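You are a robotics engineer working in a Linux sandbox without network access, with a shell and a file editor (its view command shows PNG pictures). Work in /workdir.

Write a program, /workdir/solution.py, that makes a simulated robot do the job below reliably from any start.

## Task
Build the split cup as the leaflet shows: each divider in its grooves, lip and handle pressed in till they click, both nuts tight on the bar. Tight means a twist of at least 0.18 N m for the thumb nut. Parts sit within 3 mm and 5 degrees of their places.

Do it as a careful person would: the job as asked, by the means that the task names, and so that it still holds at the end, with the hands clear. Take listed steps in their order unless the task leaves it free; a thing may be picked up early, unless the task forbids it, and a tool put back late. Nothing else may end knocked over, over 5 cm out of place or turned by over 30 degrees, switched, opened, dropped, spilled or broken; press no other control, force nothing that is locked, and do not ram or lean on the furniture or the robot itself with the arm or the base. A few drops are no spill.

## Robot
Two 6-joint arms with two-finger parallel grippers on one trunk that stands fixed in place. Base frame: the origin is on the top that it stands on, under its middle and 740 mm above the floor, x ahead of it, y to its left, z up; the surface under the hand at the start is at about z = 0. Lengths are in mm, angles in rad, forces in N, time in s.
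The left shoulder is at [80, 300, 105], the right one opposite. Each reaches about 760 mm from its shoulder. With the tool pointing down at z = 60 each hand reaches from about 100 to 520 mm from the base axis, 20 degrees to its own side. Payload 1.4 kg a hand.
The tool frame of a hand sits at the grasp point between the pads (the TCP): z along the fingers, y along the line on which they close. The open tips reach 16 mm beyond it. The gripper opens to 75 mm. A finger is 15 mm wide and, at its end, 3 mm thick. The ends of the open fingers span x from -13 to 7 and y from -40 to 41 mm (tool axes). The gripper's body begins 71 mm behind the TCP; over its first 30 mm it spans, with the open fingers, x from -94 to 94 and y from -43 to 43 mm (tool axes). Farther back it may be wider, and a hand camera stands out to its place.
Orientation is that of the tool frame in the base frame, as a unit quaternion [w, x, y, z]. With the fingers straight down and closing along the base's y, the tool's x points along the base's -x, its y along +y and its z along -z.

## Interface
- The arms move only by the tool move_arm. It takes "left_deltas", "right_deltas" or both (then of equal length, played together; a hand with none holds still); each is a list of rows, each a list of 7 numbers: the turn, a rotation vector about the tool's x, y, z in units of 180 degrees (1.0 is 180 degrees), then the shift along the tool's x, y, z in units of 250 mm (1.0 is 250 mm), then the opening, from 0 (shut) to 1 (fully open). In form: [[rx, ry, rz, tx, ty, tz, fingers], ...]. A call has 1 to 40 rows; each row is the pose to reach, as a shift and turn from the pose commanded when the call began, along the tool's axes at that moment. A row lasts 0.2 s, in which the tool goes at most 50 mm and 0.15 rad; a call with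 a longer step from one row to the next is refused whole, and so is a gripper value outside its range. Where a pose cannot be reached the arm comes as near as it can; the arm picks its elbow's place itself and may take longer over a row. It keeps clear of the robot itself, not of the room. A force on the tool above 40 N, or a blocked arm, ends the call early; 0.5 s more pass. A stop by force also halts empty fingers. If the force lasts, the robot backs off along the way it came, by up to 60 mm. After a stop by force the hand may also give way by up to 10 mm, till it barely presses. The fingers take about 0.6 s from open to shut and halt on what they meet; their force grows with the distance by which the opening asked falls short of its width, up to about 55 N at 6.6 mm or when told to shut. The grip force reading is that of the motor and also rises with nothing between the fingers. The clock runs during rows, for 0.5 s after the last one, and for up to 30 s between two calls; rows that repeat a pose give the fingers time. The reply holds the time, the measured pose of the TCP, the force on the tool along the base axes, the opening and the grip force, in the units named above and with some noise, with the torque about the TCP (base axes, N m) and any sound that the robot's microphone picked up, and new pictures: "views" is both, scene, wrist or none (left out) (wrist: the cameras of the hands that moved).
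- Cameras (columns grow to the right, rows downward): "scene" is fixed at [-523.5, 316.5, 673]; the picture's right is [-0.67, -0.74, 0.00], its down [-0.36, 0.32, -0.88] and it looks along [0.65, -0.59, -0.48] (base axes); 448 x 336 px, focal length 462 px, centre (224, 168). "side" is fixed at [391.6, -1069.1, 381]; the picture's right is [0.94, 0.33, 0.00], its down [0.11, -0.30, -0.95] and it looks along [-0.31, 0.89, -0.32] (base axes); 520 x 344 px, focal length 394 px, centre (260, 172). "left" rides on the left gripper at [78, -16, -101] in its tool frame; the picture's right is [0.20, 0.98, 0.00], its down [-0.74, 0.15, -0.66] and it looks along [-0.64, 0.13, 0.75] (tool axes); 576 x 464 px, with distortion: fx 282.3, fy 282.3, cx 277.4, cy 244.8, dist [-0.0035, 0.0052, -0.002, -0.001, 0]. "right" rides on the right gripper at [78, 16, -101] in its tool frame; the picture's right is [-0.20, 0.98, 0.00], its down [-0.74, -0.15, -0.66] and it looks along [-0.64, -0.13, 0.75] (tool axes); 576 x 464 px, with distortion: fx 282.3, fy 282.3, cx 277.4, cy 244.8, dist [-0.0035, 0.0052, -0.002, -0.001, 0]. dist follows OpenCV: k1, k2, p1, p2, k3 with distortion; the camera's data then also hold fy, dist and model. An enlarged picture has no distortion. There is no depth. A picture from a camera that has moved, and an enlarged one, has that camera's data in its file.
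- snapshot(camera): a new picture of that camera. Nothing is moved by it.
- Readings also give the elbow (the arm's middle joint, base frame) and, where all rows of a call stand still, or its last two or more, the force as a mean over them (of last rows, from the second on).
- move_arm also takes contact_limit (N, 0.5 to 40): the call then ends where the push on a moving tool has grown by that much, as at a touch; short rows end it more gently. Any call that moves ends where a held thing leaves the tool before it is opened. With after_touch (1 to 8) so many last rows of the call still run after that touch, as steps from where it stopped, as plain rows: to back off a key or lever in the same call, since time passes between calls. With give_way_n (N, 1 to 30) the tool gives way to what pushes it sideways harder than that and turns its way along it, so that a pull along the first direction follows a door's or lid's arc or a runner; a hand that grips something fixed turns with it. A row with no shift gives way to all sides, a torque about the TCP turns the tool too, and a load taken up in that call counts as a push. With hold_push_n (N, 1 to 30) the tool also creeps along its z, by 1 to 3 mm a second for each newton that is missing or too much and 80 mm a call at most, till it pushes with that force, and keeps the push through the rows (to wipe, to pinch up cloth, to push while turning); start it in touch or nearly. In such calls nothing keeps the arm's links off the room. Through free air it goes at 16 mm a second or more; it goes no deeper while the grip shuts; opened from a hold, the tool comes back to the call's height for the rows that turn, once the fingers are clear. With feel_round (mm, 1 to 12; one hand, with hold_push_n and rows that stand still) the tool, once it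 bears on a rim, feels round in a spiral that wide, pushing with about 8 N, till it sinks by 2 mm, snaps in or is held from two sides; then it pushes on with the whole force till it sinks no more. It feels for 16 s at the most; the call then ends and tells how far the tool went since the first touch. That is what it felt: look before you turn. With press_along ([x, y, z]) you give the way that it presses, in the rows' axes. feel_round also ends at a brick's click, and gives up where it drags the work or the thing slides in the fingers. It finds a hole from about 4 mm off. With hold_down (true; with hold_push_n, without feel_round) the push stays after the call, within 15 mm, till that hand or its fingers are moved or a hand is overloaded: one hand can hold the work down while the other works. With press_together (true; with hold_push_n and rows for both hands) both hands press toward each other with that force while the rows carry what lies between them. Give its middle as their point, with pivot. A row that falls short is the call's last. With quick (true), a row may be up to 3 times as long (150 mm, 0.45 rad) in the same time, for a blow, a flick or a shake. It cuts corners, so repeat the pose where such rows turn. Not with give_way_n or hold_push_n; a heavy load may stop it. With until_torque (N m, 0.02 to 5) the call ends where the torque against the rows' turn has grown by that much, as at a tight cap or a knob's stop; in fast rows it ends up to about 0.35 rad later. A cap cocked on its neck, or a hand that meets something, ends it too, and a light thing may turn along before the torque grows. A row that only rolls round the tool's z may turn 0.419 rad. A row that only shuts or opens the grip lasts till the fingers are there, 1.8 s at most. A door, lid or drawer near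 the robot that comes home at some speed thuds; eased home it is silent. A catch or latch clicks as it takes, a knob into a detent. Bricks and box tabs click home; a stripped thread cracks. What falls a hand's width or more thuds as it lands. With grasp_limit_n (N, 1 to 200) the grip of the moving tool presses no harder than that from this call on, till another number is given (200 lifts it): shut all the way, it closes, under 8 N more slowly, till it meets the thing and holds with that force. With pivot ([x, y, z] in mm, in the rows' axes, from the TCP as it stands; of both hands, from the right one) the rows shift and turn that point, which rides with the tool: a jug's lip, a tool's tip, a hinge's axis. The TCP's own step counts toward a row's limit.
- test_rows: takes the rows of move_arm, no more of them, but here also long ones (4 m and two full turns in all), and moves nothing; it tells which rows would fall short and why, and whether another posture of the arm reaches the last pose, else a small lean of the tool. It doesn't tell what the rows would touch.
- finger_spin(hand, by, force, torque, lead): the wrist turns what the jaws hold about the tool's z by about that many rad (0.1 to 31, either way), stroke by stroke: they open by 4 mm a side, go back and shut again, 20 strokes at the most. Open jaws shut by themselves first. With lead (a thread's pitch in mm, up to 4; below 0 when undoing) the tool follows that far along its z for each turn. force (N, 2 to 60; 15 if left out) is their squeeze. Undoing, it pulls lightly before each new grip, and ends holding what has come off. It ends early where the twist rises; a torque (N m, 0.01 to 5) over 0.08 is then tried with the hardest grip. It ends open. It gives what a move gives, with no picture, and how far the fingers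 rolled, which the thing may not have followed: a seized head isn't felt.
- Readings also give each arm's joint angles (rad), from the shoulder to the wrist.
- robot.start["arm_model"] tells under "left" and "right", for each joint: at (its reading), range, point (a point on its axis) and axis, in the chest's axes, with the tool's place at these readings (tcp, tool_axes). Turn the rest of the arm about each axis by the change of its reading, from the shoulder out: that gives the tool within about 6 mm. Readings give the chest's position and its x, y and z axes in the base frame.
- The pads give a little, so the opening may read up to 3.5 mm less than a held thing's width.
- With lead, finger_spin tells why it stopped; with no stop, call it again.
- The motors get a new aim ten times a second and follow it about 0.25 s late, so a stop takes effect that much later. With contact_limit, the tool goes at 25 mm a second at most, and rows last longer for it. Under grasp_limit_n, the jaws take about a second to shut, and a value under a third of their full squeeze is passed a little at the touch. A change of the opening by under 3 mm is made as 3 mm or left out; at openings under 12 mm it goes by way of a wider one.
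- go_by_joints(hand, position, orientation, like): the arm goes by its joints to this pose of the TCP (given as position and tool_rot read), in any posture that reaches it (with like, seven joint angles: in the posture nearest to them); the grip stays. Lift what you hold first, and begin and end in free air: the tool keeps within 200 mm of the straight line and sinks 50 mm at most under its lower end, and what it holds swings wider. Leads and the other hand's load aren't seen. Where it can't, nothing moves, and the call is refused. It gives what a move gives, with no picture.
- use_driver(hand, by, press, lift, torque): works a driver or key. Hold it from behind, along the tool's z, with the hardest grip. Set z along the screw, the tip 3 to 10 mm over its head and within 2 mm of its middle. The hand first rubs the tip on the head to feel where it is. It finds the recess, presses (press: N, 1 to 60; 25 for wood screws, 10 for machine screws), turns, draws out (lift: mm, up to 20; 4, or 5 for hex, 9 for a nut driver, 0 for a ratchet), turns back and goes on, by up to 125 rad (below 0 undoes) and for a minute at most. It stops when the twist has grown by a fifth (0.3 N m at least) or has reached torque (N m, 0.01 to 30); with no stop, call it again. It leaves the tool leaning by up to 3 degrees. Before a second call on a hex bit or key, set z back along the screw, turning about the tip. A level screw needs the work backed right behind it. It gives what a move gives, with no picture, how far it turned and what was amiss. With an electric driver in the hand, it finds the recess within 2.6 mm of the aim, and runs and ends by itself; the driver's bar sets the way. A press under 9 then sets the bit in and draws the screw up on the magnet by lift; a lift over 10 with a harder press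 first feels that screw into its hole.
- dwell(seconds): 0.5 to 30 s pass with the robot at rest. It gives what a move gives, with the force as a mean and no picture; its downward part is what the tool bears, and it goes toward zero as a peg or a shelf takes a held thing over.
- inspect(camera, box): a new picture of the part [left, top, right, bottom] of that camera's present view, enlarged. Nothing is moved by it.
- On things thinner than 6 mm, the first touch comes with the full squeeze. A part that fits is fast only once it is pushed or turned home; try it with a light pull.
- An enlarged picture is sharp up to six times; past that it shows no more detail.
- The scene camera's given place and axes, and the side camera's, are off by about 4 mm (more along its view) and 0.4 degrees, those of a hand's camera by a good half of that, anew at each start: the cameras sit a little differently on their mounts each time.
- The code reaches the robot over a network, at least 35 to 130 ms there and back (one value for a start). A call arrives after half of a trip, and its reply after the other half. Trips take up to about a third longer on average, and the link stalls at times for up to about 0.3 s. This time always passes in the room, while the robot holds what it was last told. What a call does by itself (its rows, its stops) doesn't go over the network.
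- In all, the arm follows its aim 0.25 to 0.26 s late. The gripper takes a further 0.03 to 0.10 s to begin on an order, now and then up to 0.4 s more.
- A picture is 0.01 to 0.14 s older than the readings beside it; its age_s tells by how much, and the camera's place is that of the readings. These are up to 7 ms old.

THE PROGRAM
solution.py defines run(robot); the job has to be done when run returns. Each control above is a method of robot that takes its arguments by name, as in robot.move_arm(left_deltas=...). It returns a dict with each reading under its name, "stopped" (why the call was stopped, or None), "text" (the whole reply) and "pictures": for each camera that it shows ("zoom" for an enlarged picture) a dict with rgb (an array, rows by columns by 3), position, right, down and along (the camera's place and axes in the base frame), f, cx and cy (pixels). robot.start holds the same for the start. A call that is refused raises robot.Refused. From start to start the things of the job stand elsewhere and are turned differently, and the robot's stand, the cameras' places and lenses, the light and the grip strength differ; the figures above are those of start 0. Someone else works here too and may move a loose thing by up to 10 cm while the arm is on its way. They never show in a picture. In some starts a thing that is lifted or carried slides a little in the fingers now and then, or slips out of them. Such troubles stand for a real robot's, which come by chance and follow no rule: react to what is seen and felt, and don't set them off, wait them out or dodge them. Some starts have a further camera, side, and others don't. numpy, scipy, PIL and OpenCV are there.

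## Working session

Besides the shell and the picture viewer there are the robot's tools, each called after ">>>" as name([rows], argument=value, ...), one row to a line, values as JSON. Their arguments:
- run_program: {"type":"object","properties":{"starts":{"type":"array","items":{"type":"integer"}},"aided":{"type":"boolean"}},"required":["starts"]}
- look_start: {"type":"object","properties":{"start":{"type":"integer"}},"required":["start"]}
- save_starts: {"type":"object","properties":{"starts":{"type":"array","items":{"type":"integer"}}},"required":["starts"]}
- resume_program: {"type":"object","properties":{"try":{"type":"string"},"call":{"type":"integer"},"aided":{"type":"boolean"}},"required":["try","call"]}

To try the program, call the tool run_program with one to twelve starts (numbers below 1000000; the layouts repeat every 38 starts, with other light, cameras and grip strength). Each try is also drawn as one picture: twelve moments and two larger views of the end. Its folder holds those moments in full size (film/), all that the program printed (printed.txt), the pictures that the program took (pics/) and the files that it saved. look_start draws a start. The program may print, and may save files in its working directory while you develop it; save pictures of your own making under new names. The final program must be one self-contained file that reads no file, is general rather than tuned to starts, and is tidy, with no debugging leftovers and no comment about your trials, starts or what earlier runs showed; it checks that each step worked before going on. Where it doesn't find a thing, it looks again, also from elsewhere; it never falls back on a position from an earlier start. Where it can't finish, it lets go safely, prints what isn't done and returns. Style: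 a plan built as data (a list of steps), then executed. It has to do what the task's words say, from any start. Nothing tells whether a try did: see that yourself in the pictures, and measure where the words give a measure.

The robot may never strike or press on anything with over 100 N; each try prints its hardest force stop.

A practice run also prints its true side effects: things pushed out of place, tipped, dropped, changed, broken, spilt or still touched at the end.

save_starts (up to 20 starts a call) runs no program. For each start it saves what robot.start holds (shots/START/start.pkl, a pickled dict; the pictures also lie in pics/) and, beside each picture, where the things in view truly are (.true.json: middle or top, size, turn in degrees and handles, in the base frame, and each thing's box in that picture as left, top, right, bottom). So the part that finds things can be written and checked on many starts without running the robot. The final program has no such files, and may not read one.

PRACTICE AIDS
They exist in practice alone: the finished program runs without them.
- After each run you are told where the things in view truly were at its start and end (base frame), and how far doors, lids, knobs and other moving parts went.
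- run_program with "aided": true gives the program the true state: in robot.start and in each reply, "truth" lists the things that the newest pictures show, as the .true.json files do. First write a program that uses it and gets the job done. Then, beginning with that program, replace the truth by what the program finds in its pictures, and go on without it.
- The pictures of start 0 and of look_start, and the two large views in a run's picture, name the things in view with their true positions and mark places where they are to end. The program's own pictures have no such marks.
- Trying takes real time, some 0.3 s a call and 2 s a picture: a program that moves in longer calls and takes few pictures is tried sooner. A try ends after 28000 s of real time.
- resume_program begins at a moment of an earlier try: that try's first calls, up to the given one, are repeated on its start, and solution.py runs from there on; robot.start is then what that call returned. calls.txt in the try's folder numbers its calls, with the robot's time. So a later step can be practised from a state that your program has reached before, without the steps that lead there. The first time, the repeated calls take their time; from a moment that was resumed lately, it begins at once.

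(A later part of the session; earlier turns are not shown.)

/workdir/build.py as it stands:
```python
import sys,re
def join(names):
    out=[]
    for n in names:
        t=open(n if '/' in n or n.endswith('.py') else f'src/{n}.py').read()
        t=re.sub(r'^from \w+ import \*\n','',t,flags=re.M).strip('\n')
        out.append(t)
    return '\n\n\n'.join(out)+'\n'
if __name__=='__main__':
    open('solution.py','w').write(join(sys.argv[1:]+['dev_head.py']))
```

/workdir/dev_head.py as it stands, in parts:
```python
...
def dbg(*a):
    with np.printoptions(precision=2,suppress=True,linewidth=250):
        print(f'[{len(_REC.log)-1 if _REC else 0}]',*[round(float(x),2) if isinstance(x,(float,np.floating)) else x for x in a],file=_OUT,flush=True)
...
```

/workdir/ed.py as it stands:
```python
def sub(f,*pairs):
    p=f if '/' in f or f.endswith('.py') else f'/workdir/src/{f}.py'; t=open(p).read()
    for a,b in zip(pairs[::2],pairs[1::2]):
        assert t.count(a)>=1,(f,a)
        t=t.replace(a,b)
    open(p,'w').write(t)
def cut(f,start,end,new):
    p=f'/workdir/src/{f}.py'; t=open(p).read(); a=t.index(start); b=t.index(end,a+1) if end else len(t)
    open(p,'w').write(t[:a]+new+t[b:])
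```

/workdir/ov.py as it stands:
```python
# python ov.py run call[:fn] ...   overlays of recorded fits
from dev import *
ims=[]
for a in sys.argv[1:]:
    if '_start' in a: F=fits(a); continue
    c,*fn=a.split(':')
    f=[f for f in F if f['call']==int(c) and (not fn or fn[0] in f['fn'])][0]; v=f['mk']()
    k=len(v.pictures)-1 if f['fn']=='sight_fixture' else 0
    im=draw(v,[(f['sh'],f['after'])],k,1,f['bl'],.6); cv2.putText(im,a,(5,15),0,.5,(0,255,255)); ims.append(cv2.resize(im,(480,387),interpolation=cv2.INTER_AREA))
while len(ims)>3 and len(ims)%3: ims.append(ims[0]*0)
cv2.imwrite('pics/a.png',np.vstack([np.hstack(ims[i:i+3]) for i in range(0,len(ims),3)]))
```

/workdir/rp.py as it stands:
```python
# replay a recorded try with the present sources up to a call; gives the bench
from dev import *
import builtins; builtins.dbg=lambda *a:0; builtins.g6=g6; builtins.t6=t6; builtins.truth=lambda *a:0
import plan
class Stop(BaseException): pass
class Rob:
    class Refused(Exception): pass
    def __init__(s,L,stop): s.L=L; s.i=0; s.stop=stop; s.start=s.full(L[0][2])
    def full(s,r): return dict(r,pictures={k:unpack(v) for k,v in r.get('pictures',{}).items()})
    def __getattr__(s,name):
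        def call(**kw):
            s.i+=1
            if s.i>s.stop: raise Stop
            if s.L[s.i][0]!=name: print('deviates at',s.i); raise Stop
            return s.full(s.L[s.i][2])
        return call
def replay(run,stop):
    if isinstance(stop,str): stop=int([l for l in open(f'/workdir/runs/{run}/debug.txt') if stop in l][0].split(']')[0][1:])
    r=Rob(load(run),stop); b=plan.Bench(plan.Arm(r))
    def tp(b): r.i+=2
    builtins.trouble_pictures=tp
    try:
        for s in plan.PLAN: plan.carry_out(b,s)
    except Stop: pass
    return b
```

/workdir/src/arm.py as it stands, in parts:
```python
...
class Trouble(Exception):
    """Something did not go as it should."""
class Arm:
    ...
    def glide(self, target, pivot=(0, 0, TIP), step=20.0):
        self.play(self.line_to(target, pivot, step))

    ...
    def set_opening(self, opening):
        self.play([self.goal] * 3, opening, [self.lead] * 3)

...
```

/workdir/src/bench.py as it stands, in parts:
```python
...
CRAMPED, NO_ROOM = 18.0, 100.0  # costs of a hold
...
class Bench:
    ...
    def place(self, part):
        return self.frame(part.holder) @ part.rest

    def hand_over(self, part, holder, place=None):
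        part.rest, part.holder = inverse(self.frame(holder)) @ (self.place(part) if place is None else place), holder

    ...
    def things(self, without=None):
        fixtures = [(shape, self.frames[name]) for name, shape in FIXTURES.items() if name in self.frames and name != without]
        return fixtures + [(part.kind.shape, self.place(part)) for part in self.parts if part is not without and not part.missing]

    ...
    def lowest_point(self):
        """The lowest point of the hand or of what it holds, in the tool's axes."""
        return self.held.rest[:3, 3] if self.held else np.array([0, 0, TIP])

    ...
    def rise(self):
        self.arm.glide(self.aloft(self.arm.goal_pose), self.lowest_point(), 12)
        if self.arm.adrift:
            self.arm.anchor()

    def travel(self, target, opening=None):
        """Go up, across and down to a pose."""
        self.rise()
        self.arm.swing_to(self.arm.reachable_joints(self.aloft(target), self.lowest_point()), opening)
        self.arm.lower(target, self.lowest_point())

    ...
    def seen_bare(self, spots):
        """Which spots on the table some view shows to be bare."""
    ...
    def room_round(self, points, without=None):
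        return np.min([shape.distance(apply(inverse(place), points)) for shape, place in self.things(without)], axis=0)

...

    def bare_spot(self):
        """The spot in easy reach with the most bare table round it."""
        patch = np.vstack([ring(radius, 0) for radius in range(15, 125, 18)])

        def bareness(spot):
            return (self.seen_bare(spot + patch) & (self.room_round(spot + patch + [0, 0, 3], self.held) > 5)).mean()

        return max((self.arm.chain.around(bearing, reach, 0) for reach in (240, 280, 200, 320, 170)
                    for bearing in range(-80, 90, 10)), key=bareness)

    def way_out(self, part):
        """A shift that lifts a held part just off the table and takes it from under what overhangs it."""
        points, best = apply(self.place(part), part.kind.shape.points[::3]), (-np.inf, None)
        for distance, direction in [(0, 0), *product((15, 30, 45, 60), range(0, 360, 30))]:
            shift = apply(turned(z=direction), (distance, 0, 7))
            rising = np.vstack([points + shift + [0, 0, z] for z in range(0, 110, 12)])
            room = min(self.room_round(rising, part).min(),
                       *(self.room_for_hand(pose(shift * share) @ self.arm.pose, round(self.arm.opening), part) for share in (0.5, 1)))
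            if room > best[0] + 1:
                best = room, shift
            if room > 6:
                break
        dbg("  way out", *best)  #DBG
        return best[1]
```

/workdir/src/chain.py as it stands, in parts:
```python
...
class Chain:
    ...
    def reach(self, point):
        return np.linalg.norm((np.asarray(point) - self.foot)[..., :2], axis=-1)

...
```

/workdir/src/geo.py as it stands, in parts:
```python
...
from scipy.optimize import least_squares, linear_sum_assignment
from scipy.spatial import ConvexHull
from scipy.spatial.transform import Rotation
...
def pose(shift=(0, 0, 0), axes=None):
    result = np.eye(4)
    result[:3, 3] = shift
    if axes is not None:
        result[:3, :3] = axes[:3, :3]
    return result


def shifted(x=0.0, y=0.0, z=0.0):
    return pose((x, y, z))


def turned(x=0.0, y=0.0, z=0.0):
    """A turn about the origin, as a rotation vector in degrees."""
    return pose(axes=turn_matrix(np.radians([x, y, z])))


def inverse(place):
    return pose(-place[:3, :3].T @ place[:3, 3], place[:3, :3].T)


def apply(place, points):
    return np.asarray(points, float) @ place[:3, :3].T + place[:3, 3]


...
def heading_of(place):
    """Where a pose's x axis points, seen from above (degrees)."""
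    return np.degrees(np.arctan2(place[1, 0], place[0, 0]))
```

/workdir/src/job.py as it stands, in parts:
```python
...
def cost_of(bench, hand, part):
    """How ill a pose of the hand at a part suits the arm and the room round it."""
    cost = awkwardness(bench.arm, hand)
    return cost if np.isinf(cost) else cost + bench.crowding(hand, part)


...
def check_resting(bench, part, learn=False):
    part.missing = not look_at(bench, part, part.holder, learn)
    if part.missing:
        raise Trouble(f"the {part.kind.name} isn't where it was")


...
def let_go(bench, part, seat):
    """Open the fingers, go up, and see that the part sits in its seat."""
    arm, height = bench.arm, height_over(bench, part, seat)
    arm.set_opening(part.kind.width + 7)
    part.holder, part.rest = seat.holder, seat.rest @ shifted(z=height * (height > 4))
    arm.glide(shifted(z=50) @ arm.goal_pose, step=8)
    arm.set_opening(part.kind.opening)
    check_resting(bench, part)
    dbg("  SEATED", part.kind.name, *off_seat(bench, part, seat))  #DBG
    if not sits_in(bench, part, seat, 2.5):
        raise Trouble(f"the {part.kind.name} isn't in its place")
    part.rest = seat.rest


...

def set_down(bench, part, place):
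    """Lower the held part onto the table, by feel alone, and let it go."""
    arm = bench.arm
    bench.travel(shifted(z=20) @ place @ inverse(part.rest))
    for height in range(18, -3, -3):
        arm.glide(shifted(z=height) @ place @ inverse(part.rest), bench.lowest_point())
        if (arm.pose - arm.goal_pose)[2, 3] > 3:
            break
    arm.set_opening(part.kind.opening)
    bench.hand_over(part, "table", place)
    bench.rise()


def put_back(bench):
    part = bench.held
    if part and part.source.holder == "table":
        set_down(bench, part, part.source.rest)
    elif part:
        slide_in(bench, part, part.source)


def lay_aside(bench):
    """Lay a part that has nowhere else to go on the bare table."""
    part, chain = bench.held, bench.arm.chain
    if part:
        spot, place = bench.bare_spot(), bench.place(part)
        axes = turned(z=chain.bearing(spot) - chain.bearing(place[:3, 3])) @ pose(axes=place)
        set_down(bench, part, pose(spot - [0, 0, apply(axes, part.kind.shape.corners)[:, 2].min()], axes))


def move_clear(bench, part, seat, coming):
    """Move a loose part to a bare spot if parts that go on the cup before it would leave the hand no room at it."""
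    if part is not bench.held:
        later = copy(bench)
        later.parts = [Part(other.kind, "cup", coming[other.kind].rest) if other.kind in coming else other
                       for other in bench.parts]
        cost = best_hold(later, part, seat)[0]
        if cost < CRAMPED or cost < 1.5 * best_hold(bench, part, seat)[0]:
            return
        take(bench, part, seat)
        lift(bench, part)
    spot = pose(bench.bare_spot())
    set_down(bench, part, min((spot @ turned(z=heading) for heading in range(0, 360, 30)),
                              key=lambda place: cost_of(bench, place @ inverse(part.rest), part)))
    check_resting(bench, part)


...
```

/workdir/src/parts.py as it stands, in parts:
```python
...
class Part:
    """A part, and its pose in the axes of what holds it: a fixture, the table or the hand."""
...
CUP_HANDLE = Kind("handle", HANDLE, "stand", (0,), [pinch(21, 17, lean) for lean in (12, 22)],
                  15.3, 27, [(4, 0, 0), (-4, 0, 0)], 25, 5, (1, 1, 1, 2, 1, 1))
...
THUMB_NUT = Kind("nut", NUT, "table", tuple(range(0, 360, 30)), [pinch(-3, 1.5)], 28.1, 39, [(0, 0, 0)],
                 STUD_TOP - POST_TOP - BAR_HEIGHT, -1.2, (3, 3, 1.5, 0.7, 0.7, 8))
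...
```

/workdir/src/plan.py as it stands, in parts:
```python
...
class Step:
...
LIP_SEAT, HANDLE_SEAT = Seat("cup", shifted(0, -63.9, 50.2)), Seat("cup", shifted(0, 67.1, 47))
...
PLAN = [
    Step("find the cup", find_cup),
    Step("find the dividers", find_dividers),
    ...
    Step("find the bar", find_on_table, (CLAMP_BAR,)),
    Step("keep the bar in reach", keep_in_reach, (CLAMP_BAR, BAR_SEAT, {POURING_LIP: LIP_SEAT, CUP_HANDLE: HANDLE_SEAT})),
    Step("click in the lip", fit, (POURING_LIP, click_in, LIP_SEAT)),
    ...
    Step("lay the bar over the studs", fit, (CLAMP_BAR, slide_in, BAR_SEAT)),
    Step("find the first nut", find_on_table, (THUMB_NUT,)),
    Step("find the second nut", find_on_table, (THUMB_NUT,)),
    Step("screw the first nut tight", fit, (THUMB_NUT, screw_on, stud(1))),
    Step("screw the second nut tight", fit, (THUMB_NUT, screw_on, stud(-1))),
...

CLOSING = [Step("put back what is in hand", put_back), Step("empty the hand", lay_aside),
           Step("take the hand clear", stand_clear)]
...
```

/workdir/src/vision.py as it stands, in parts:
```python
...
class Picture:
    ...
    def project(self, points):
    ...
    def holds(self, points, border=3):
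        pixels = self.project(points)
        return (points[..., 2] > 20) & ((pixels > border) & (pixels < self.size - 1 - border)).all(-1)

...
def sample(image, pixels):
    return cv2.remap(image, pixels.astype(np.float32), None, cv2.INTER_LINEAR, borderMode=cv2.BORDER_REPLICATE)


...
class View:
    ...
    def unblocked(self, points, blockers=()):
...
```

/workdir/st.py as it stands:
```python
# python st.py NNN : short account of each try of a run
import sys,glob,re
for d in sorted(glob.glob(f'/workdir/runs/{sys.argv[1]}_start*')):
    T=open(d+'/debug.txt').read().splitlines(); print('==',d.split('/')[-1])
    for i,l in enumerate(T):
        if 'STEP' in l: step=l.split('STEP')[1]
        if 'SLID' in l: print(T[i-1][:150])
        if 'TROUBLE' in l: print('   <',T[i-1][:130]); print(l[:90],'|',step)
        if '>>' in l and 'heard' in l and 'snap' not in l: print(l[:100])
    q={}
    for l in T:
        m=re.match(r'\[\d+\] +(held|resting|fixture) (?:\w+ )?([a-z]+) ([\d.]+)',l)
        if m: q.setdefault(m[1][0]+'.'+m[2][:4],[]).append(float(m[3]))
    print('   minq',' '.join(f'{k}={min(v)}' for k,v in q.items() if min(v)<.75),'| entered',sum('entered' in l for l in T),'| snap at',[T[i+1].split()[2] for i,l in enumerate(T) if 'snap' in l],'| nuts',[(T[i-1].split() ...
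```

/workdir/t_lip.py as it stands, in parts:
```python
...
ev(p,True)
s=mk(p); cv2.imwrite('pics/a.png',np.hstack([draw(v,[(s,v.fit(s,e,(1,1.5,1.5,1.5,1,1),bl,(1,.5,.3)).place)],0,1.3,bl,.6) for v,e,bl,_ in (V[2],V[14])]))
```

```bash
cd /workdir && python st.py 029 | cut -c1-220; for s in 173 211; do sed -n '/STEP keep the bar/,$p' runs/029_start$s/debug.txt | head -14 | cut -c1-160; done; cat > t_b.py <<'E'
from rp import *
from plan import *
for run in ('029_start211','029_start173'):
    b=replay(run,'STEP keep the bar in reach 0')
    print(b.bare_spot())
    X,Y=np.meshgrid(np.arange(-150,650,1.5),np.arange(250,-800,-1.5)); P=np.dstack([X,Y,0*X]).reshape(-1,3)
    im=np.zeros(X.shape+(3,),np.uint8); best=np.full(X.shape,1e9)
    for v in b.views:
        seen=apply(inverse(v.camera),P); ok=v.pictures[0].holds(seen); ok[ok]=v.unblocked(P[ok]); d=np.where(ok,np.linalg.norm(seen,axis=1),1e9).reshape(X.shape)
        c=sample(v.pictures[0].rgb,v.pictures[0].project(seen).reshape(X.shape+(2,))); im[d<best]=c[d<best]; best=np.minimum(best,d)
    Q=np.dstack([X,Y,0*X])[::8,::8].reshape(-1,3); bare=b.seen_bare(Q)
    im=np.ascontiguousarray(im[:,:,::-1]); px=lambda p:(int((p[0]+150)/1.5),int((250-p[1])/1.5))
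    for q in Q[bare]: cv2.circle(im,px(q),1,(0,255,0),-1)
    cv2.circle(im,px(b.bare_spot()),70,(0,0,255),2); cv2.circle(im,px(b.arm.chain.foot),30,(255,0,0),2)
    cv2.imwrite(f'/tmp/{run}.png',im)
cv2.imwrite('pics/a.png',np.hstack([cv2.imread(f'/tmp/029_start{s}.png') for s in (211,173)]))
E
python t_b.py
```

```text
== 029_start173
   minq  | entered 10 | snap at ['19', '14'] | nuts [('10', '-0.64'), ('10', '0.01')] twist 0.55
== 029_start211
[423]   >> {'heard': 'thud, thud'}
   < [425]   resting bar 0.04 [-2.29  0.26 -0.01  0.01 -0.02  0.2 ]
[425] TROUBLE the bar isn't where it was |  keep the bar in reach 0
   < [551]   find bar 0.51 1.0 [ 237.8  -622.97    0.82] 45.57
[551] TROUBLE the bar isn't to be seen |  keep the bar in reach 1
   < [677]   find bar 0.3 1.0 [ 236.19 -625.2    -0.38] 45.26
[677] TROUBLE the bar isn't to be seen |  keep the bar in reach 2
   < [803]   find bar 0.53 1.0 [ 224.93 -613.42    0.3 ] 45.37
[803] TROUBLE the bar isn't to be seen |  keep the bar in reach 3
   < [931]   find bar 0.28 1.0 [ 227.85 -616.99   -0.35] 45.29
[931] TROUBLE the bar isn't to be seen |  keep the bar in reach 4
   < [1057]   find bar 0.48 1.0 [ 255.36 -640.51    0.94] 45.48
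[1057] TROUBLE the bar isn't to be seen |  keep the bar in reach 5
   minq f.rack=0.71 r.divi=0.71 r.bar=0.04 | entered 5 | snap at [] | nuts [] twist 0
== 029_start47
   minq f.cup=0.73 | entered 10 | snap at ['19', '14'] | nuts [('10', '-0.99'), ('10', '-0.24')] twist 0.59
== 029_start58
   minq  | entered 10 | snap at ['19', '14'] | nuts [('10', '-0.53'), ('10', '-0.01')] twist 0.55
[380] STEP keep the bar in reach 0
[380]   holds [ 38.99  51.43 134.23 154.22 163.12] tips [ 0. 58.  3.] lean -0.26 heading 54.72
[380]   holds [4.27 4.66 5.66 6.66 6.78] tips [ 0.  58.   1.5] lean 0.0 heading 54.72
[380]   holds [4.27 4.66 5.66 6.66 6.78] tips [ 0.  58.   1.5] lean 0.0 heading 54.72
[394]   resting bar 0.92 [ 1.38  3.94 -1.89  0.21 -1.17  0.15]
[395]   settle 0 0.69
[397]   settle 0 0.56
[398]   grip 21.3 [ 0.06 -0.55  0.85 -0.09  0.12 -0.07]
[399]   held bar 0.98 [ 0.75  0.53 -0.55  0.37 -3.03 -0.01] slid 0.93 [-0.14 -0.06  0.27  0.38  0.86  0.  ]
[399]   way out 16.35 [0. 0. 7.]
[425]   resting bar 0.84 [ 0.72  0.64 -0.56 -0.05  0.18 -0.15]
[425] STEP click in the lip 0
[425]   holds [6.27 6.78 7.22  inf] tips [ 0.  1. 23.] lean 0.26 heading 135.79
[437]   fixture stand 0.93 [ 0.8   0.55  0.41 -0.78 -0.18  0.  ]
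[379] STEP keep the bar in reach 0
[379]   holds [ 51.76 134.19 139.38 154.25 162.11] tips [ 0. 58.  5.] lean -0.5 heading 54.8
[379]   holds [4.27 4.66 5.66 6.66 6.78] tips [ 0.  58.   1.5] lean 0.0 heading 54.8
[379]   holds [4.27 4.66 5.66 6.66 6.78] tips [ 0.  58.   1.5] lean 0.0 heading 54.8
[393]   resting bar 0.82 [ 0.64  4.74 -1.64  0.45 -0.48  0.18]
[394]   settle 0 0.73
[397]   settle 1 0.3
[398]   grip 21.4 [-1.24  0.36  0.58 -0.09 -0.13 -0.08]
[399]   held bar 0.98 [ 0.46  0.36  0.05 -0.    0.96  0.43] slid 0.9 [ 0.26  0.68  1.27 -1.71  0.07  0.05]
[399]   way out 17.19 [0. 0. 7.]
[423]   >> {'heard': 'thud, thud'}
[425]   resting bar 0.04 [-2.29  0.26 -0.01  0.01 -0.02  0.2 ]
[425] TROUBLE the bar isn't where it was
[427] ext picture
[ 108.62 -575.75    0.  ]
[ 155.77 -563.11    0.  ]
```

View /workdir/pics/a.png

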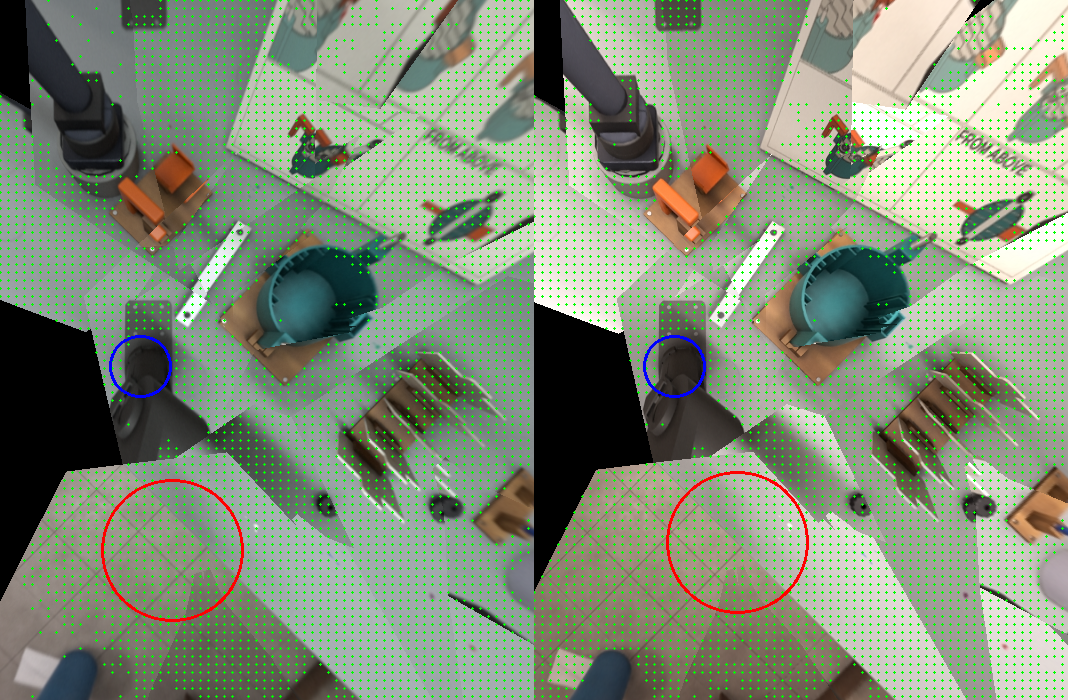

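```bash
cd /workdir && python - <<'E'
from ed import *
sub('geo','import ConvexHull','import ConvexHull, Delaunay, KDTree')
cut('bench','    def bare_spot','    def way_out','''    def free_places(self, part):
        """The roomiest places for a part on the table. They lie amid things that stand on it, so not past its edge."""
        chain = self.arm.chain
        corners = np.vstack([(0, 0, 0), chain.foot, *(apply(place, shape.corners) for shape, place in self.things(part))])
        spots = chain.foot + np.array(list(product(range(-200, 520, 10), range(-520, 520, 10), [0])))
        free = (Delaunay(corners[corners[:, 2] < 4, :2]).find_simplex(spots[:, :2]) >= 0) & (chain.reach(spots) > 80)
        free[free] = self.seen_bare(spots[free]) & (self.room_round(spots[free] + [0, 0, 3], part) > 0)
        places = [pose(spot) @ turned(z=heading) for spot in spots[free][::2] for heading in range(0, 360, 15)]
        room = KDTree(spots[~free]).query([apply(place, part.kind.shape.points[::12]) * [1, 1, 0] for place in places])[0]
        return [places[index] for index in np.argsort(-room.min(1))[:40] if room[index].min() > 10]

''')
cut('job','def set_down','def put_back','''def set_down(bench, part, place):
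    """Lower the held part till the table is felt to bear it, and let it go."""
    arm = bench.arm
    bench.travel(shifted(z=20) @ place @ inverse(part.rest))
    for height in range(18, -12, -2):
        arm.glide(shifted(z=height) @ place @ inverse(part.rest), bench.lowest_point())
        if (arm.pose - arm.goal_pose)[2, 3] > 3:
            break
    else:
        raise Trouble(f"there is no table under the {part.kind.name}")
    dbg("  set down", height, place[:3, 3], heading_of(place))  #DBG
    arm.glide(shifted(z=3.5) @ arm.goal_pose, bench.lowest_point())
    arm.set_opening(part.kind.opening)
    bench.hand_over(part, "table", place)
    bench.rise()


def set_aside(bench, part, later):
    """Set the held part down where the hand has room at it, both now and on the bench as it will be later."""
    places = bench.free_places(part)
    costs = [max(cost_of(then, place @ inverse(part.rest), part) for then in (bench, later)) for place in places]
    dbg("  aside", np.array(costs))  #DBG
    if min(costs, default=np.inf) > NO_ROOM:
        raise Trouble(f"the table has no room for the {part.kind.name}")
    set_down(bench, part, places[np.argmin(costs + 0.1 * np.arange(len(costs)))])


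''')
cut('job','def lay_aside','def move_clear','''def empty_hand(bench):
    if bench.held:
        set_aside(bench, bench.held, bench)


''')
cut('job','    spot = pose(bench.bare_spot())','    check_resting(bench, part)\n\n\ndef click_in','    set_aside(bench, part, later)\n')
sub('bench','places = [pose(spot) @ turned(z=heading) for','''standing = shifted(z=-part.kind.shape.corners[:, 2].min())
        places = [standing @ pose(spot) @ turned(z=heading) for''')
sub('plan','lay_aside','empty_hand','''    Step("find the first nut", find_on_table, (THUMB_NUT,)),
    Step("find the second nut", find_on_table, (THUMB_NUT,)),
''','','    Step("keep the bar','''    Step("find the first nut", find_on_table, (THUMB_NUT,)),
    Step("find the second nut", find_on_table, (THUMB_NUT,)),
    Step("keep the bar''')
E
cat > t_b2.py <<'E'
from rp import *
import plan
from plan import *
P=plan.PLAN; nuts=[s for s in P if 'find the' in s.aim and 'nut' in s.aim]
for s in nuts: P.remove(s)
b=replay('029_start211',402); part=b.held; print(part.kind.name)
for nuts in (0,1):
    if nuts: b.parts+=[Part(THUMB_NUT,'table',shifted(330,-503)),Part(THUMB_NUT,'table',shifted(510,-508))]
    t=time.time(); places=b.free_places(part); print(time.time()-t,len(places))
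    later=copy(b); later.parts=[Part(o.kind,'cup',HANDLE_SEAT.rest) if o.kind is CUP_HANDLE else o for o in b.parts]
    for p in places[:14]: print(p[:3,3],round(heading_of(p)+90),[round(cost_of(x,p@inverse(part.rest),part),1) for x in (b,later)])
E
python t_b2.py
```

```text
bar
0.3425636291503906 40
[ 160. -140.    0.] 210 [inf, inf]
[ 160. -140.    0.] 30 [np.float64(0.0), np.float64(144.1)]
[ 170. -140.    0.] 210 [inf, inf]
[ 170. -140.    0.] 30 [np.float64(0.0), np.float64(128.9)]
[ 140. -130.    0.] 225 [inf, inf]
[ 140. -130.    0.] 45 [np.float64(1.0), np.float64(15.6)]
[ 180. -150.    0.] 225 [inf, inf]
[ 160. -140.    0.] 225 [inf, inf]
[ 160. -140.    0.] 45 [np.float64(0.0), np.float64(19.3)]
[ 180. -150.    0.] 45 [np.float64(0.0), np.float64(3.5)]
[ 190. -160.    0.] 45 [np.float64(0.0), np.float64(3.8)]
[ 150. -130.    0.] 225 [inf, inf]
[ 150. -130.    0.] 45 [np.float64(0.0), np.float64(19.5)]
[ 190. -160.    0.] 225 [inf, inf]
0.4608023166656494 40
[ 260. -390.    0.] 135 [inf, inf]
[ 250. -370.    0.] -45 [np.float64(0.0), np.float64(0.0)]
[ 250. -370.    0.] 135 [inf, inf]
[ 260. -390.    0.] -45 [np.float64(0.0), np.float64(0.0)]
[ 270. -400.    0.] 135 [inf, inf]
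[ 270. -400.    0.] -45 [np.float64(0.0), np.float64(0.0)]
[ 240. -360.    0.] -45 [np.float64(0.0), np.float64(0.0)]
[ 240. -360.    0.] 135 [inf, inf]
[ 250. -370.    0.] -30 [np.float64(0.0), np.float64(0.0)]
[ 250. -370.    0.] 150 [inf, inf]
[ 320. -360.    0.] 225 [np.float64(1.3), np.float64(1.3)]
[ 320. -360.    0.] 45 [np.float64(2.1), np.float64(2.1)]
[ 240. -360.    0.] -30 [np.float64(0.0), np.float64(0.0)]
[ 240. -360.    0.] 150 [inf, inf]
```

```bash
cd /workdir && python - <<'E'
from ed import *
cut('bench','        standing = shifted','    def way_out','''        blocked, outline = KDTree(spots[~free]), shape.points[::12] * [1, 1, 0]
        places = [pose(spot) @ turned(z=heading) for spot in spots[free][::2] for heading in range(0, 360, 15)]
        room = np.array([blocked.query(apply(place, outline))[0].min() for place in places])
        return [places[index] @ shifted(z=-shape.corners[:, 2].min()) for index in np.argsort(-room)[:40] if room[index] > 10]

''')
sub('bench','''        chain = self.arm.chain
        corners = np.vstack([(0, 0, 0), chain.foot, *(apply(place, shape.corners) for shape, place in self.things(part))])''','''        chain, shape = self.arm.chain, part.kind.shape
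        corners = np.vstack([(0, 0, 0), chain.foot, *(apply(place, other.corners) for other, place in self.things(part))])''')
E
python t_b2.py | tail -15 | head -4; python build.py $(cat LIB)
```

```text
0.5609829425811768 40
[ 260. -390.    0.] 135 [inf, inf]
[ 250. -370.    0.] -45 [np.float64(0.0), np.float64(0.0)]
[ 250. -370.    0.] 135 [inf, inf]
```

>>> run_program(starts=[211,249,287,52])

```text
start 211: the program ran to its end; ended at 1475 s after 1152 calls; force stops 0; side effects: none; picture: runs/030_start211/film.png
truly, at the start (base frame, mm): narrow divider middle [409.0, -404.0, 47.0], turned -45.0 degrees; medium divider middle [494.0, -319.0, 47.0], turned -45.0 degrees; wide divider middle [467.0, -346.0, 47.0], turned -45.0 degrees; medium divider middle [383.0, -431.0, 47.0], turned -45.0 degrees; narrow divider middle [438.0, -375.0, 47.0], turned -45.0 degrees; clamp bar middle [156.0, -161.0, 6.0], turned -36.0 degrees; thumb nut middle [319.0, -506.0, 8.0], turned -12.0 degrees; thumb nut middle [492.0, -509.0, 8.0], turned -8.0 degrees; cup handle middle [58.0, -84.0, 42.0], turned -45.0 degrees; pouring lip middle [108.0, -36.0, 39.0], turned -45.0 degrees; leaflet middle [409.0, 1.0, 133.0], turned -30.0 degrees; split cup middle [277.0, -213.0, 59.0], turned -45.0 degrees; scraper middle [571.0, -532.0, 61.0], turned -45.0 degrees
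truly, at the end (base frame, mm): narrow divider middle [305.0, -189.0, 51.0], turned -45.0 degrees; medium divider middle [265.0, -230.0, 51.0], turned -45.0 degrees; wide divider middle [278.0, -216.0, 51.0], turned -45.0 degrees; medium divider middle [292.0, -203.0, 51.0], turned -45.0 degrees; narrow divider middle [251.0, -243.0, 51.0], turned -45.0 degrees; clamp bar middle [279.0, -217.0, 99.0], turned -46.0 degrees; thumb nut middle [328.0, -168.0, 112.0], turned 131.0 degrees; thumb nut middle [230.0, -265.0, 112.0], turned -7.0 degrees; cup handle middle [216.0, -152.0, 55.0], turned -46.0 degrees; pouring lip middle [331.0, -269.0, 71.0], turned -46.0 degrees; split cup middle [276.0, -214.0, 59.0], turned -45.0 degrees; leaflet middle [409.0, 1.0, 133.0], turned -30.0 degrees; scraper middle [571.0, -532.0, 61.0], turned -45.0 degrees; scraper middle [614.0, -489.0, 61.0], turned -45.0 degrees
Trying to screw the second nut tight: the nut isn't where it was.
The split cup is built.
cpu 71 calls 1153 pictures 199

start 249: the program ran to its end; ended at 1397 s after 1079 calls; force stops 0; side effects: none; picture: runs/030_start249/film.png
truly, at the start (base frame, mm): narrow divider middle [409.0, -404.0, 47.0], turned -45.0 degrees; medium divider middle [494.0, -319.0, 47.0], turned -45.0 degrees; wide divider middle [467.0, -346.0, 47.0], turned -45.0 degrees; medium divider middle [383.0, -431.0, 47.0], turned -45.0 degrees; narrow divider middle [438.0, -375.0, 47.0], turned -45.0 degrees; clamp bar middle [156.0, -161.0, 6.0], turned -36.0 degrees; thumb nut middle [319.0, -506.0, 8.0], turned -12.0 degrees; thumb nut middle [492.0, -509.0, 8.0], turned -8.0 degrees; cup handle middle [58.0, -84.0, 42.0], turned -45.0 degrees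; pouring lip middle [108.0, -36.0, 39.0], turned -45.0 degrees; leaflet middle [409.0, 1.0, 133.0], turned -30.0 degrees; split cup middle [277.0, -213.0, 59.0], turned -45.0 degrees; scraper middle [571.0, -532.0, 61.0], turned -45.0 degrees
truly, at the end (base frame, mm): narrow divider middle [306.0, -190.0, 51.0], turned -45.0 degrees; medium divider middle [265.0, -229.0, 51.0], turned -45.0 degrees; wide divider middle [278.0, -216.0, 51.0], turned -45.0 degrees; medium divider middle [293.0, -203.0, 51.0], turned -45.0 degrees; narrow divider middle [252.0, -243.0, 51.0], turned -45.0 degrees; clamp bar middle [280.0, -216.0, 99.0], turned -46.0 degrees; thumb nut middle [328.0, -168.0, 112.0], turned 133.0 degrees; thumb nut middle [230.0, -264.0, 112.0], turned -155.0 degrees; cup handle middle [216.0, -152.0, 55.0], turned -46.0 degrees; pouring lip middle [331.0, -269.0, 71.0], turned -46.0 degrees; split cup middle [276.0, -213.0, 59.0], turned -45.0 degrees; leaflet middle [409.0, 1.0, 133.0], turned -30.0 degrees; scraper middle [571.0, -532.0, 61.0], turned -45.0 degrees; scraper middle [614.0, -489.0, 61.0], turned -45.0 degrees
The split cup is built.
cpu 69 calls 1080 pictures 186

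start 287: the program ran to its end; ended at 1468 s after 1141 calls; force stops 0; side effects: none; picture: runs/030_start287/film.png
truly, at the start (base frame, mm): narrow divider middle [409.0, -404.0, 47.0], turned -45.0 degrees; medium divider middle [494.0, -319.0, 47.0], turned -45.0 degrees; wide divider middle [467.0, -346.0, 47.0], turned -45.0 degrees; medium divider middle [383.0, -431.0, 47.0], turned -45.0 degrees; narrow divider middle [438.0, -375.0, 47.0], turned -45.0 degrees; clamp bar middle [156.0, -161.0, 6.0], turned -36.0 degrees; thumb nut middle [319.0, -506.0, 8.0], turned -12.0 degrees; thumb nut middle [492.0, -509.0, 8.0], turned -8.0 degrees; cup handle middle [58.0, -84.0, 42.0], turned -45.0 degrees; pouring lip middle [108.0, -36.0, 39.0], turned -45.0 degrees; leaflet middle [409.0, 1.0, 133.0], turned -30.0 degrees; split cup middle [277.0, -213.0, 59.0], turned -45.0 degrees; scraper middle [571.0, -532.0, 61.0], turned -45.0 degrees
truly, at the end (base frame, mm): narrow divider middle [306.0, -190.0, 51.0], turned -45.0 degrees; medium divider middle [265.0, -229.0, 51.0], turned -45.0 degrees; wide divider middle [279.0, -217.0, 51.0], turned -45.0 degrees; medium divider middle [293.0, -203.0, 51.0], turned -45.0 degrees; narrow divider middle [251.0, -242.0, 51.0], turned -45.0 degrees; clamp bar middle [279.0, -216.0, 99.0], turned -46.0 degrees; thumb nut middle [328.0, -168.0, 112.0], turned 131.0 degrees; thumb nut middle [230.0, -264.0, 112.0], turned -156.0 degrees; cup handle middle [216.0, -152.0, 55.0], turned -46.0 degrees; pouring lip middle [331.0, -269.0, 71.0], turned -45.0 degrees; split cup middle [276.0, -213.0, 59.0], turned -45.0 degrees; leaflet middle [409.0, 1.0, 133.0], turned -30.0 degrees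; scraper middle [571.0, -532.0, 61.0], turned -45.0 degrees; scraper middle [614.0, -489.0, 61.0], turned -45.0 degrees
Trying to lay the bar over the studs: the bar isn't where it was.
The split cup is built.
cpu 75 calls 1142 pictures 197

start 52: the program ran to its end; ended at 1402 s after 1123 calls; force stops 0; side effects: none; picture: runs/030_start52/film.png
truly, at the start (base frame, mm): narrow divider middle [254.0, -425.0, 47.0], turned -90.0 degrees; medium divider middle [374.0, -425.0, 47.0], turned -90.0 degrees; wide divider middle [336.0, -425.0, 47.0], turned -90.0 degrees; medium divider middle [216.0, -425.0, 47.0], turned -90.0 degrees; narrow divider middle [294.0, -425.0, 47.0], turned -90.0 degrees; clamp bar middle [260.0, -61.0, 6.0], turned -80.0 degrees; thumb nut middle [171.0, -558.0, 8.0], turned -108.0 degrees; thumb nut middle [243.0, -510.0, 8.0], turned -81.0 degrees; cup handle middle [231.0, 50.0, 42.0], turned -90.0 degrees; pouring lip middle [301.0, 48.0, 39.0], turned -90.0 degrees; scraper middle [278.0, -630.0, 61.0], turned -90.0 degrees; scraper middle [338.0, -630.0, 61.0], turned -90.0 degrees; beaker middle [253.0, -730.0, 45.0], turned -90.0 degrees; paddle middle [363.0, -730.0, 83.0], turned -90.0 degrees; flat stick middle [235.0, 505.0, 109.0], turned 180.0 degrees; drip glass middle [218.0, 505.0, 50.0], turned -90.0 degrees
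truly, at the end (base frame, mm): narrow divider middle [333.0, -200.0, 51.0], turned 90.0 degrees; medium divider middle [276.0, -199.0, 51.0], turned 90.0 degrees; wide divider middle [295.0, -200.0, 51.0], turned 90.0 degrees; medium divider middle [314.0, -200.0, 51.0], turned 90.0 degrees; narrow divider middle [257.0, -199.0, 51.0], turned 90.0 degrees; clamp bar middle [294.0, -200.0, 99.0], turned -91.0 degrees; thumb nut middle [364.0, -201.0, 112.0], turned 33.0 degrees; thumb nut middle [226.0, -199.0, 112.0], turned 76.0 degrees; cup handle middle [295.0, -111.0, 55.0], turned -90.0 degrees; pouring lip middle [294.0, -274.0, 71.0], turned -90.0 degrees; scraper middle [278.0, -630.0, 61.0], turned -90.0 degrees; scraper middle [338.0, -630.0, 61.0], turned -90.0 degrees; flat stick middle [235.0, 505.0, 109.0], turned 180.0 degrees; split cup middle [295.0, -196.0, 59.0], turned -90.0 degrees; drip glass middle [218.0, 505.0, 50.0], turned -90.0 degrees; beaker middle [253.0, -730.0, 45.0], turned -90.0 degrees
Trying to lay the bar over the studs: stopped in row 6 (right hand): the held thing left the tool; the commanded pose is now the measured one.
The split cup is built.
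cpu 65 calls 1124 pictures 199
```

```bash
cd /workdir; python st.py 030 | cut -c1-200; grep -h "set down\|aside" runs/030_*/debug.txt | cut -c1-150; sed -n '/STEP lay the bar/,/STEP screw/p' runs/030_start52/debug.txt | cut -c1-170 | head -40
```

```text
== 030_start211
   < [909]   resting nut 0.38 [ 1.48 -6.4   0.48  0.04 -0.02  0.2 ]
[909] TROUBLE the nut isn't where it was |  screw the second nut tight 0
   minq f.rack=0.71 r.divi=0.69 f.cup=0.69 r.bar=0.74 r.nut=0.38 | entered 10 | snap at ['19', '14'] | nuts [('10', '-0.34'), ('10', '-0.15')] twist 0.56
== 030_start249
[877]   held nut 0.38 [-0.06 -1.05 -0.55  0.18  0.04  0.02] slid 0.93 [ 0.12  0.19 -5.    0.99 -0.11 -0.  ]
   minq f.cup=0.73 h.nut=0.38 | entered 10 | snap at ['19', '14'] | nuts [('10', '-0.17'), ('10', '0.08')] twist 0.43
== 030_start287
[559]   held handle 0.53 [-0.28  0.02 -0.17  0.05 -0.5  -0.05] slid 0.86 [-0.23  0.6  -5.16 -0.92  0.2  -0.12]
   < [609]   resting bar 0.49 [-0.86  1.21 -0.03  0.09  0.28 -0.5 ]
[609] TROUBLE the bar isn't where it was |  lay the bar over the studs 0
[962]   held nut 0.35 [-0.05 -0.56 -0.33  0.    0.36  0.  ] slid 0.91 [ 0.1   0.12 -5.41  1.48 -0.19 -0.03]
   minq r.bar=0.49 h.hand=0.53 h.nut=0.35 | entered 10 | snap at ['19', '19'] | nuts [('10', '-0.21'), ('10', '0.05')] twist 0.48
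== 030_start52
[456]   held lip 0.86 [ 0.44 -0.19  1.67  0.23  0.06  0.04] slid 0.91 [ 0.05 -1.51  2.53 -0.11  0.07  0.02]
[528]   held handle 0.71 [ 0.18 -0.15 -1.86  0.87 -1.26 -0.02] slid 0.82 [ 0.17 -0.27 -3.61 -0.59 -0.81 -0.04]
   < [583]   >> {'stopped': 'stopped in row 6 (right hand): the held thing left the tool; the commanded pose is now the measured one', 
[583] TROUBLE stopped in row 6 (right hand): the held thing left the tool; the commanded p |  lay the bar over the studs 0
[648]   held bar 0.81 [-0.26  0.24 -1.01 -0.02  1.25 -0.07] slid 0.88 [ 0.12  0.37 -2.69  2.11 -0.34 -0.04]
   minq f.rack=0.73 r.divi=0.71 f.cup=0.68 h.hand=0.71 | entered 10 | snap at ['19', '19'] | nuts [('10', '-1.17'), ('10', '-0.36')] twist 0.58
[418]   aside [   inf   0.     0.      inf    inf   0.      inf   0.     1.38 136.17    inf 139.77 152.91   1.42 129.49    inf   0.      inf   0.     
[443]   set down -4 [ 250. -380.    0.] -135.0
[406]   aside [  0.      inf    inf    inf   0.     0.     1.29 147.83   1.48 146.49   0.      inf   1.27  21.41   0.65   0.      inf 154.86   0.     
[430]   set down -4 [ 240. -370.    0.] -135.0
[435]   aside [  0.      inf   0.      inf   0.      inf   0.      inf  19.74   1.4    1.44 152.81  19.62    inf   0.      inf   0.     0.      inf   
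[461]   set down -6 [ 250. -380.    0.] -135.0
[556] STEP lay the bar over the studs 0
[556]   holds [ 5.29 10.18 14.33 15.44 16.28] tips [ 0.  58.   1.5] lean 0.0 heading 10.53
[570]   resting bar 0.95 [-0.22 -0.31 -1.2  -1.52 -0.84  0.47]
[571]   settle 0 0.44
[577]   settle 4 0.46
[578]   grip 21.4 [-0.    1.15  0.72  0.2   0.07  0.08]
[579]   held bar 0.88 [ 0.77 -0.02 -0.25 -0.09 -0.86  0.27] slid 0.88 [ 0.19 -1.01  1.64 -0.77 -0.32  0.06]
[579]   way out 12.15 [0. 0. 7.]
[583]   >> {'stopped': 'stopped in row 6 (right hand): the held thing left the tool; the commanded pose is now the measured one', 'stopped in row 6 (right hand)': 'the he
[583] TROUBLE stopped in row 6 (right hand): the held thing left the tool; the commanded pose is now the measured one
[585] ext picture
[585] STEP lay the bar over the studs 1
[600]   find bar 0.95 0.92 [257.85 -53.64  -0.62] 101.56
[601]   find bar 0.68 0.92 [239.76 -56.87  -1.88] 101.47
[601]   holds [ 4.28  7.8  14.33 15.95 16.93] tips [ 0.  58.   1.5] lean 0.0 heading 11.56
[615]   resting bar 0.96 [ 0.86  0.05 -0.93 -1.31 -0.96  0.48]
[620]   settle 4 0.78
[626]   settle 4 0.5
[627]   grip 21.4 [0.2  0.8  0.86 0.17 0.02 0.07]
[628]   held bar 0.93 [ 0.48 -0.19 -0.43  0.11 -1.73  0.04] slid 0.87 [ 0.06 -0.79 -0.09  0.41  0.11 -0.  ]
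[628]   way out 14.34 [0. 0. 7.]
[637]   held bar 0.85 [-0.27  0.26 -1.1   0.07  1.17 -0.09] slid 0.88 [ 0.1   0.51 -2.67  1.46 -0.31 -0.12]
[637]   fixture cup 0.9 [ 1.19  0.21  0.12  0.04 -0.11 -0.26]
[646]   settle 8 0.7
[648]   held bar 0.81 [-0.26  0.24 -1.01 -0.02  1.25 -0.07] slid 0.88 [ 0.12  0.37 -2.69  2.11 -0.34 -0.04]
[648]   SLID
[648]   fixture cup 0.88 [-0.49  0.15 -0.29 -0.07  0.09  0.2 ]
[648]   lined up 1.09 [ 0.99  0.02 26.05] [ 2.01 -1.41  0.04]
[653]   settle 4 0.41
[655]   held bar 0.87 [ 0.04 -0.05  0.05  0.25 -0.28  0.02] slid 0.87 [-0.   -0.34  0.07  0.56 -0.08  0.04]
[655]   fixture cup 0.91 [-0.39  0.01  0.44 -0.02  0.03 -0.09]
[655]   lined up 0.53 [ 0.39  0.17 23.91] [ 0.16 -0.22  0.09]
[656]   entered [0.68 1.8  7.85] [ 0.27 -0.1   0.08] [ 1.4  1.6 -0.2]
[657]   down [0.45 2.2  0.06] [ 0.26 -0.1  -0.03] [5.3 2.5 4.5]
[658]   pressed 5 [ 0.76  2.98 -1.44] [ 0.71 -0.1  -0.03] [-2.2  0.7  3.2]
[664]   fixture cup 0.9 [ 0.58 -0.15 -0.45  0.03  0.03 -0.03]
[664]   resting bar 0.92 [ 0.43  0.21  0.35  0.11 -0.62 -0.04]
[664]   SEATED bar [-0.21  0.43  0.36] [ 0.62  0.11 -0.04]
[664] STEP screw the first nut tight 0
```

```bash
cd /workdir && sed -n '/STEP lay the bar/,/STEP screw/p' runs/030_start287/debug.txt | cut -c1-150 | head -10; grep -A3 "set down" runs/030_start287/debug.txt | cut -c1-120; grep "find nut" runs/030_start211/debug.txt; python ov.py 030_start287 609 030_start211 909
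```

```text
[594] STEP lay the bar over the studs 0
[594]   holds [4.16 4.27 4.66 5.17 5.66] tips [ 0.  -9.   1.5] lean 0.0 heading -44.79
[609]   resting bar 0.49 [-0.86  1.21 -0.03  0.09  0.28 -0.5 ]
[609] TROUBLE the bar isn't where it was
[611] ext picture
[611] STEP lay the bar over the studs 1
[624]   find bar 0.84 0.98 [ 291.5  -423.76   -0.34] 44.72
[625]   find bar 0.74 0.97 [ 300.02 -430.28   -4.4 ] 44.81
[625]   holds [4.16 4.66 5.16 5.66 6.17] tips [ 0.  -9.   1.5] lean 0.0 heading -45.28
[639]   resting bar 0.83 [ 1.65 -0.74  1.05  0.45  0.11  0.25]
[461]   set down -6 [ 250. -380.    0.] -135.0
[465]   resting bar 0.71 [-1.18 -1.01 -0.85  0.18  0.11  0.21]
[465] STEP click in the lip 0
[465]   holds [6.28 6.78 8.22  inf] tips [ 0.  1. 23.] lean 0.26 heading 135.69
[385]   find nut 0.89 0.99 [ 332.7  -503.18   -1.5 ] 3.38
[386]   find nut 0.1 1.01 [ 352.19 -434.69   -0.61] 15.04
[392]   find nut 0.89 1.0 [ 506.26 -503.29   -1.78] 7.87
[393]   find nut 0.4 1.0 [ 495.43 -498.18    0.86] 8.7
[924]   find nut 0.88 0.99 [ 584.67 -445.99   -0.85] 7.17
[925]   find nut 0.35 0.99 [ 570.41 -434.57    1.32] 27.71
```

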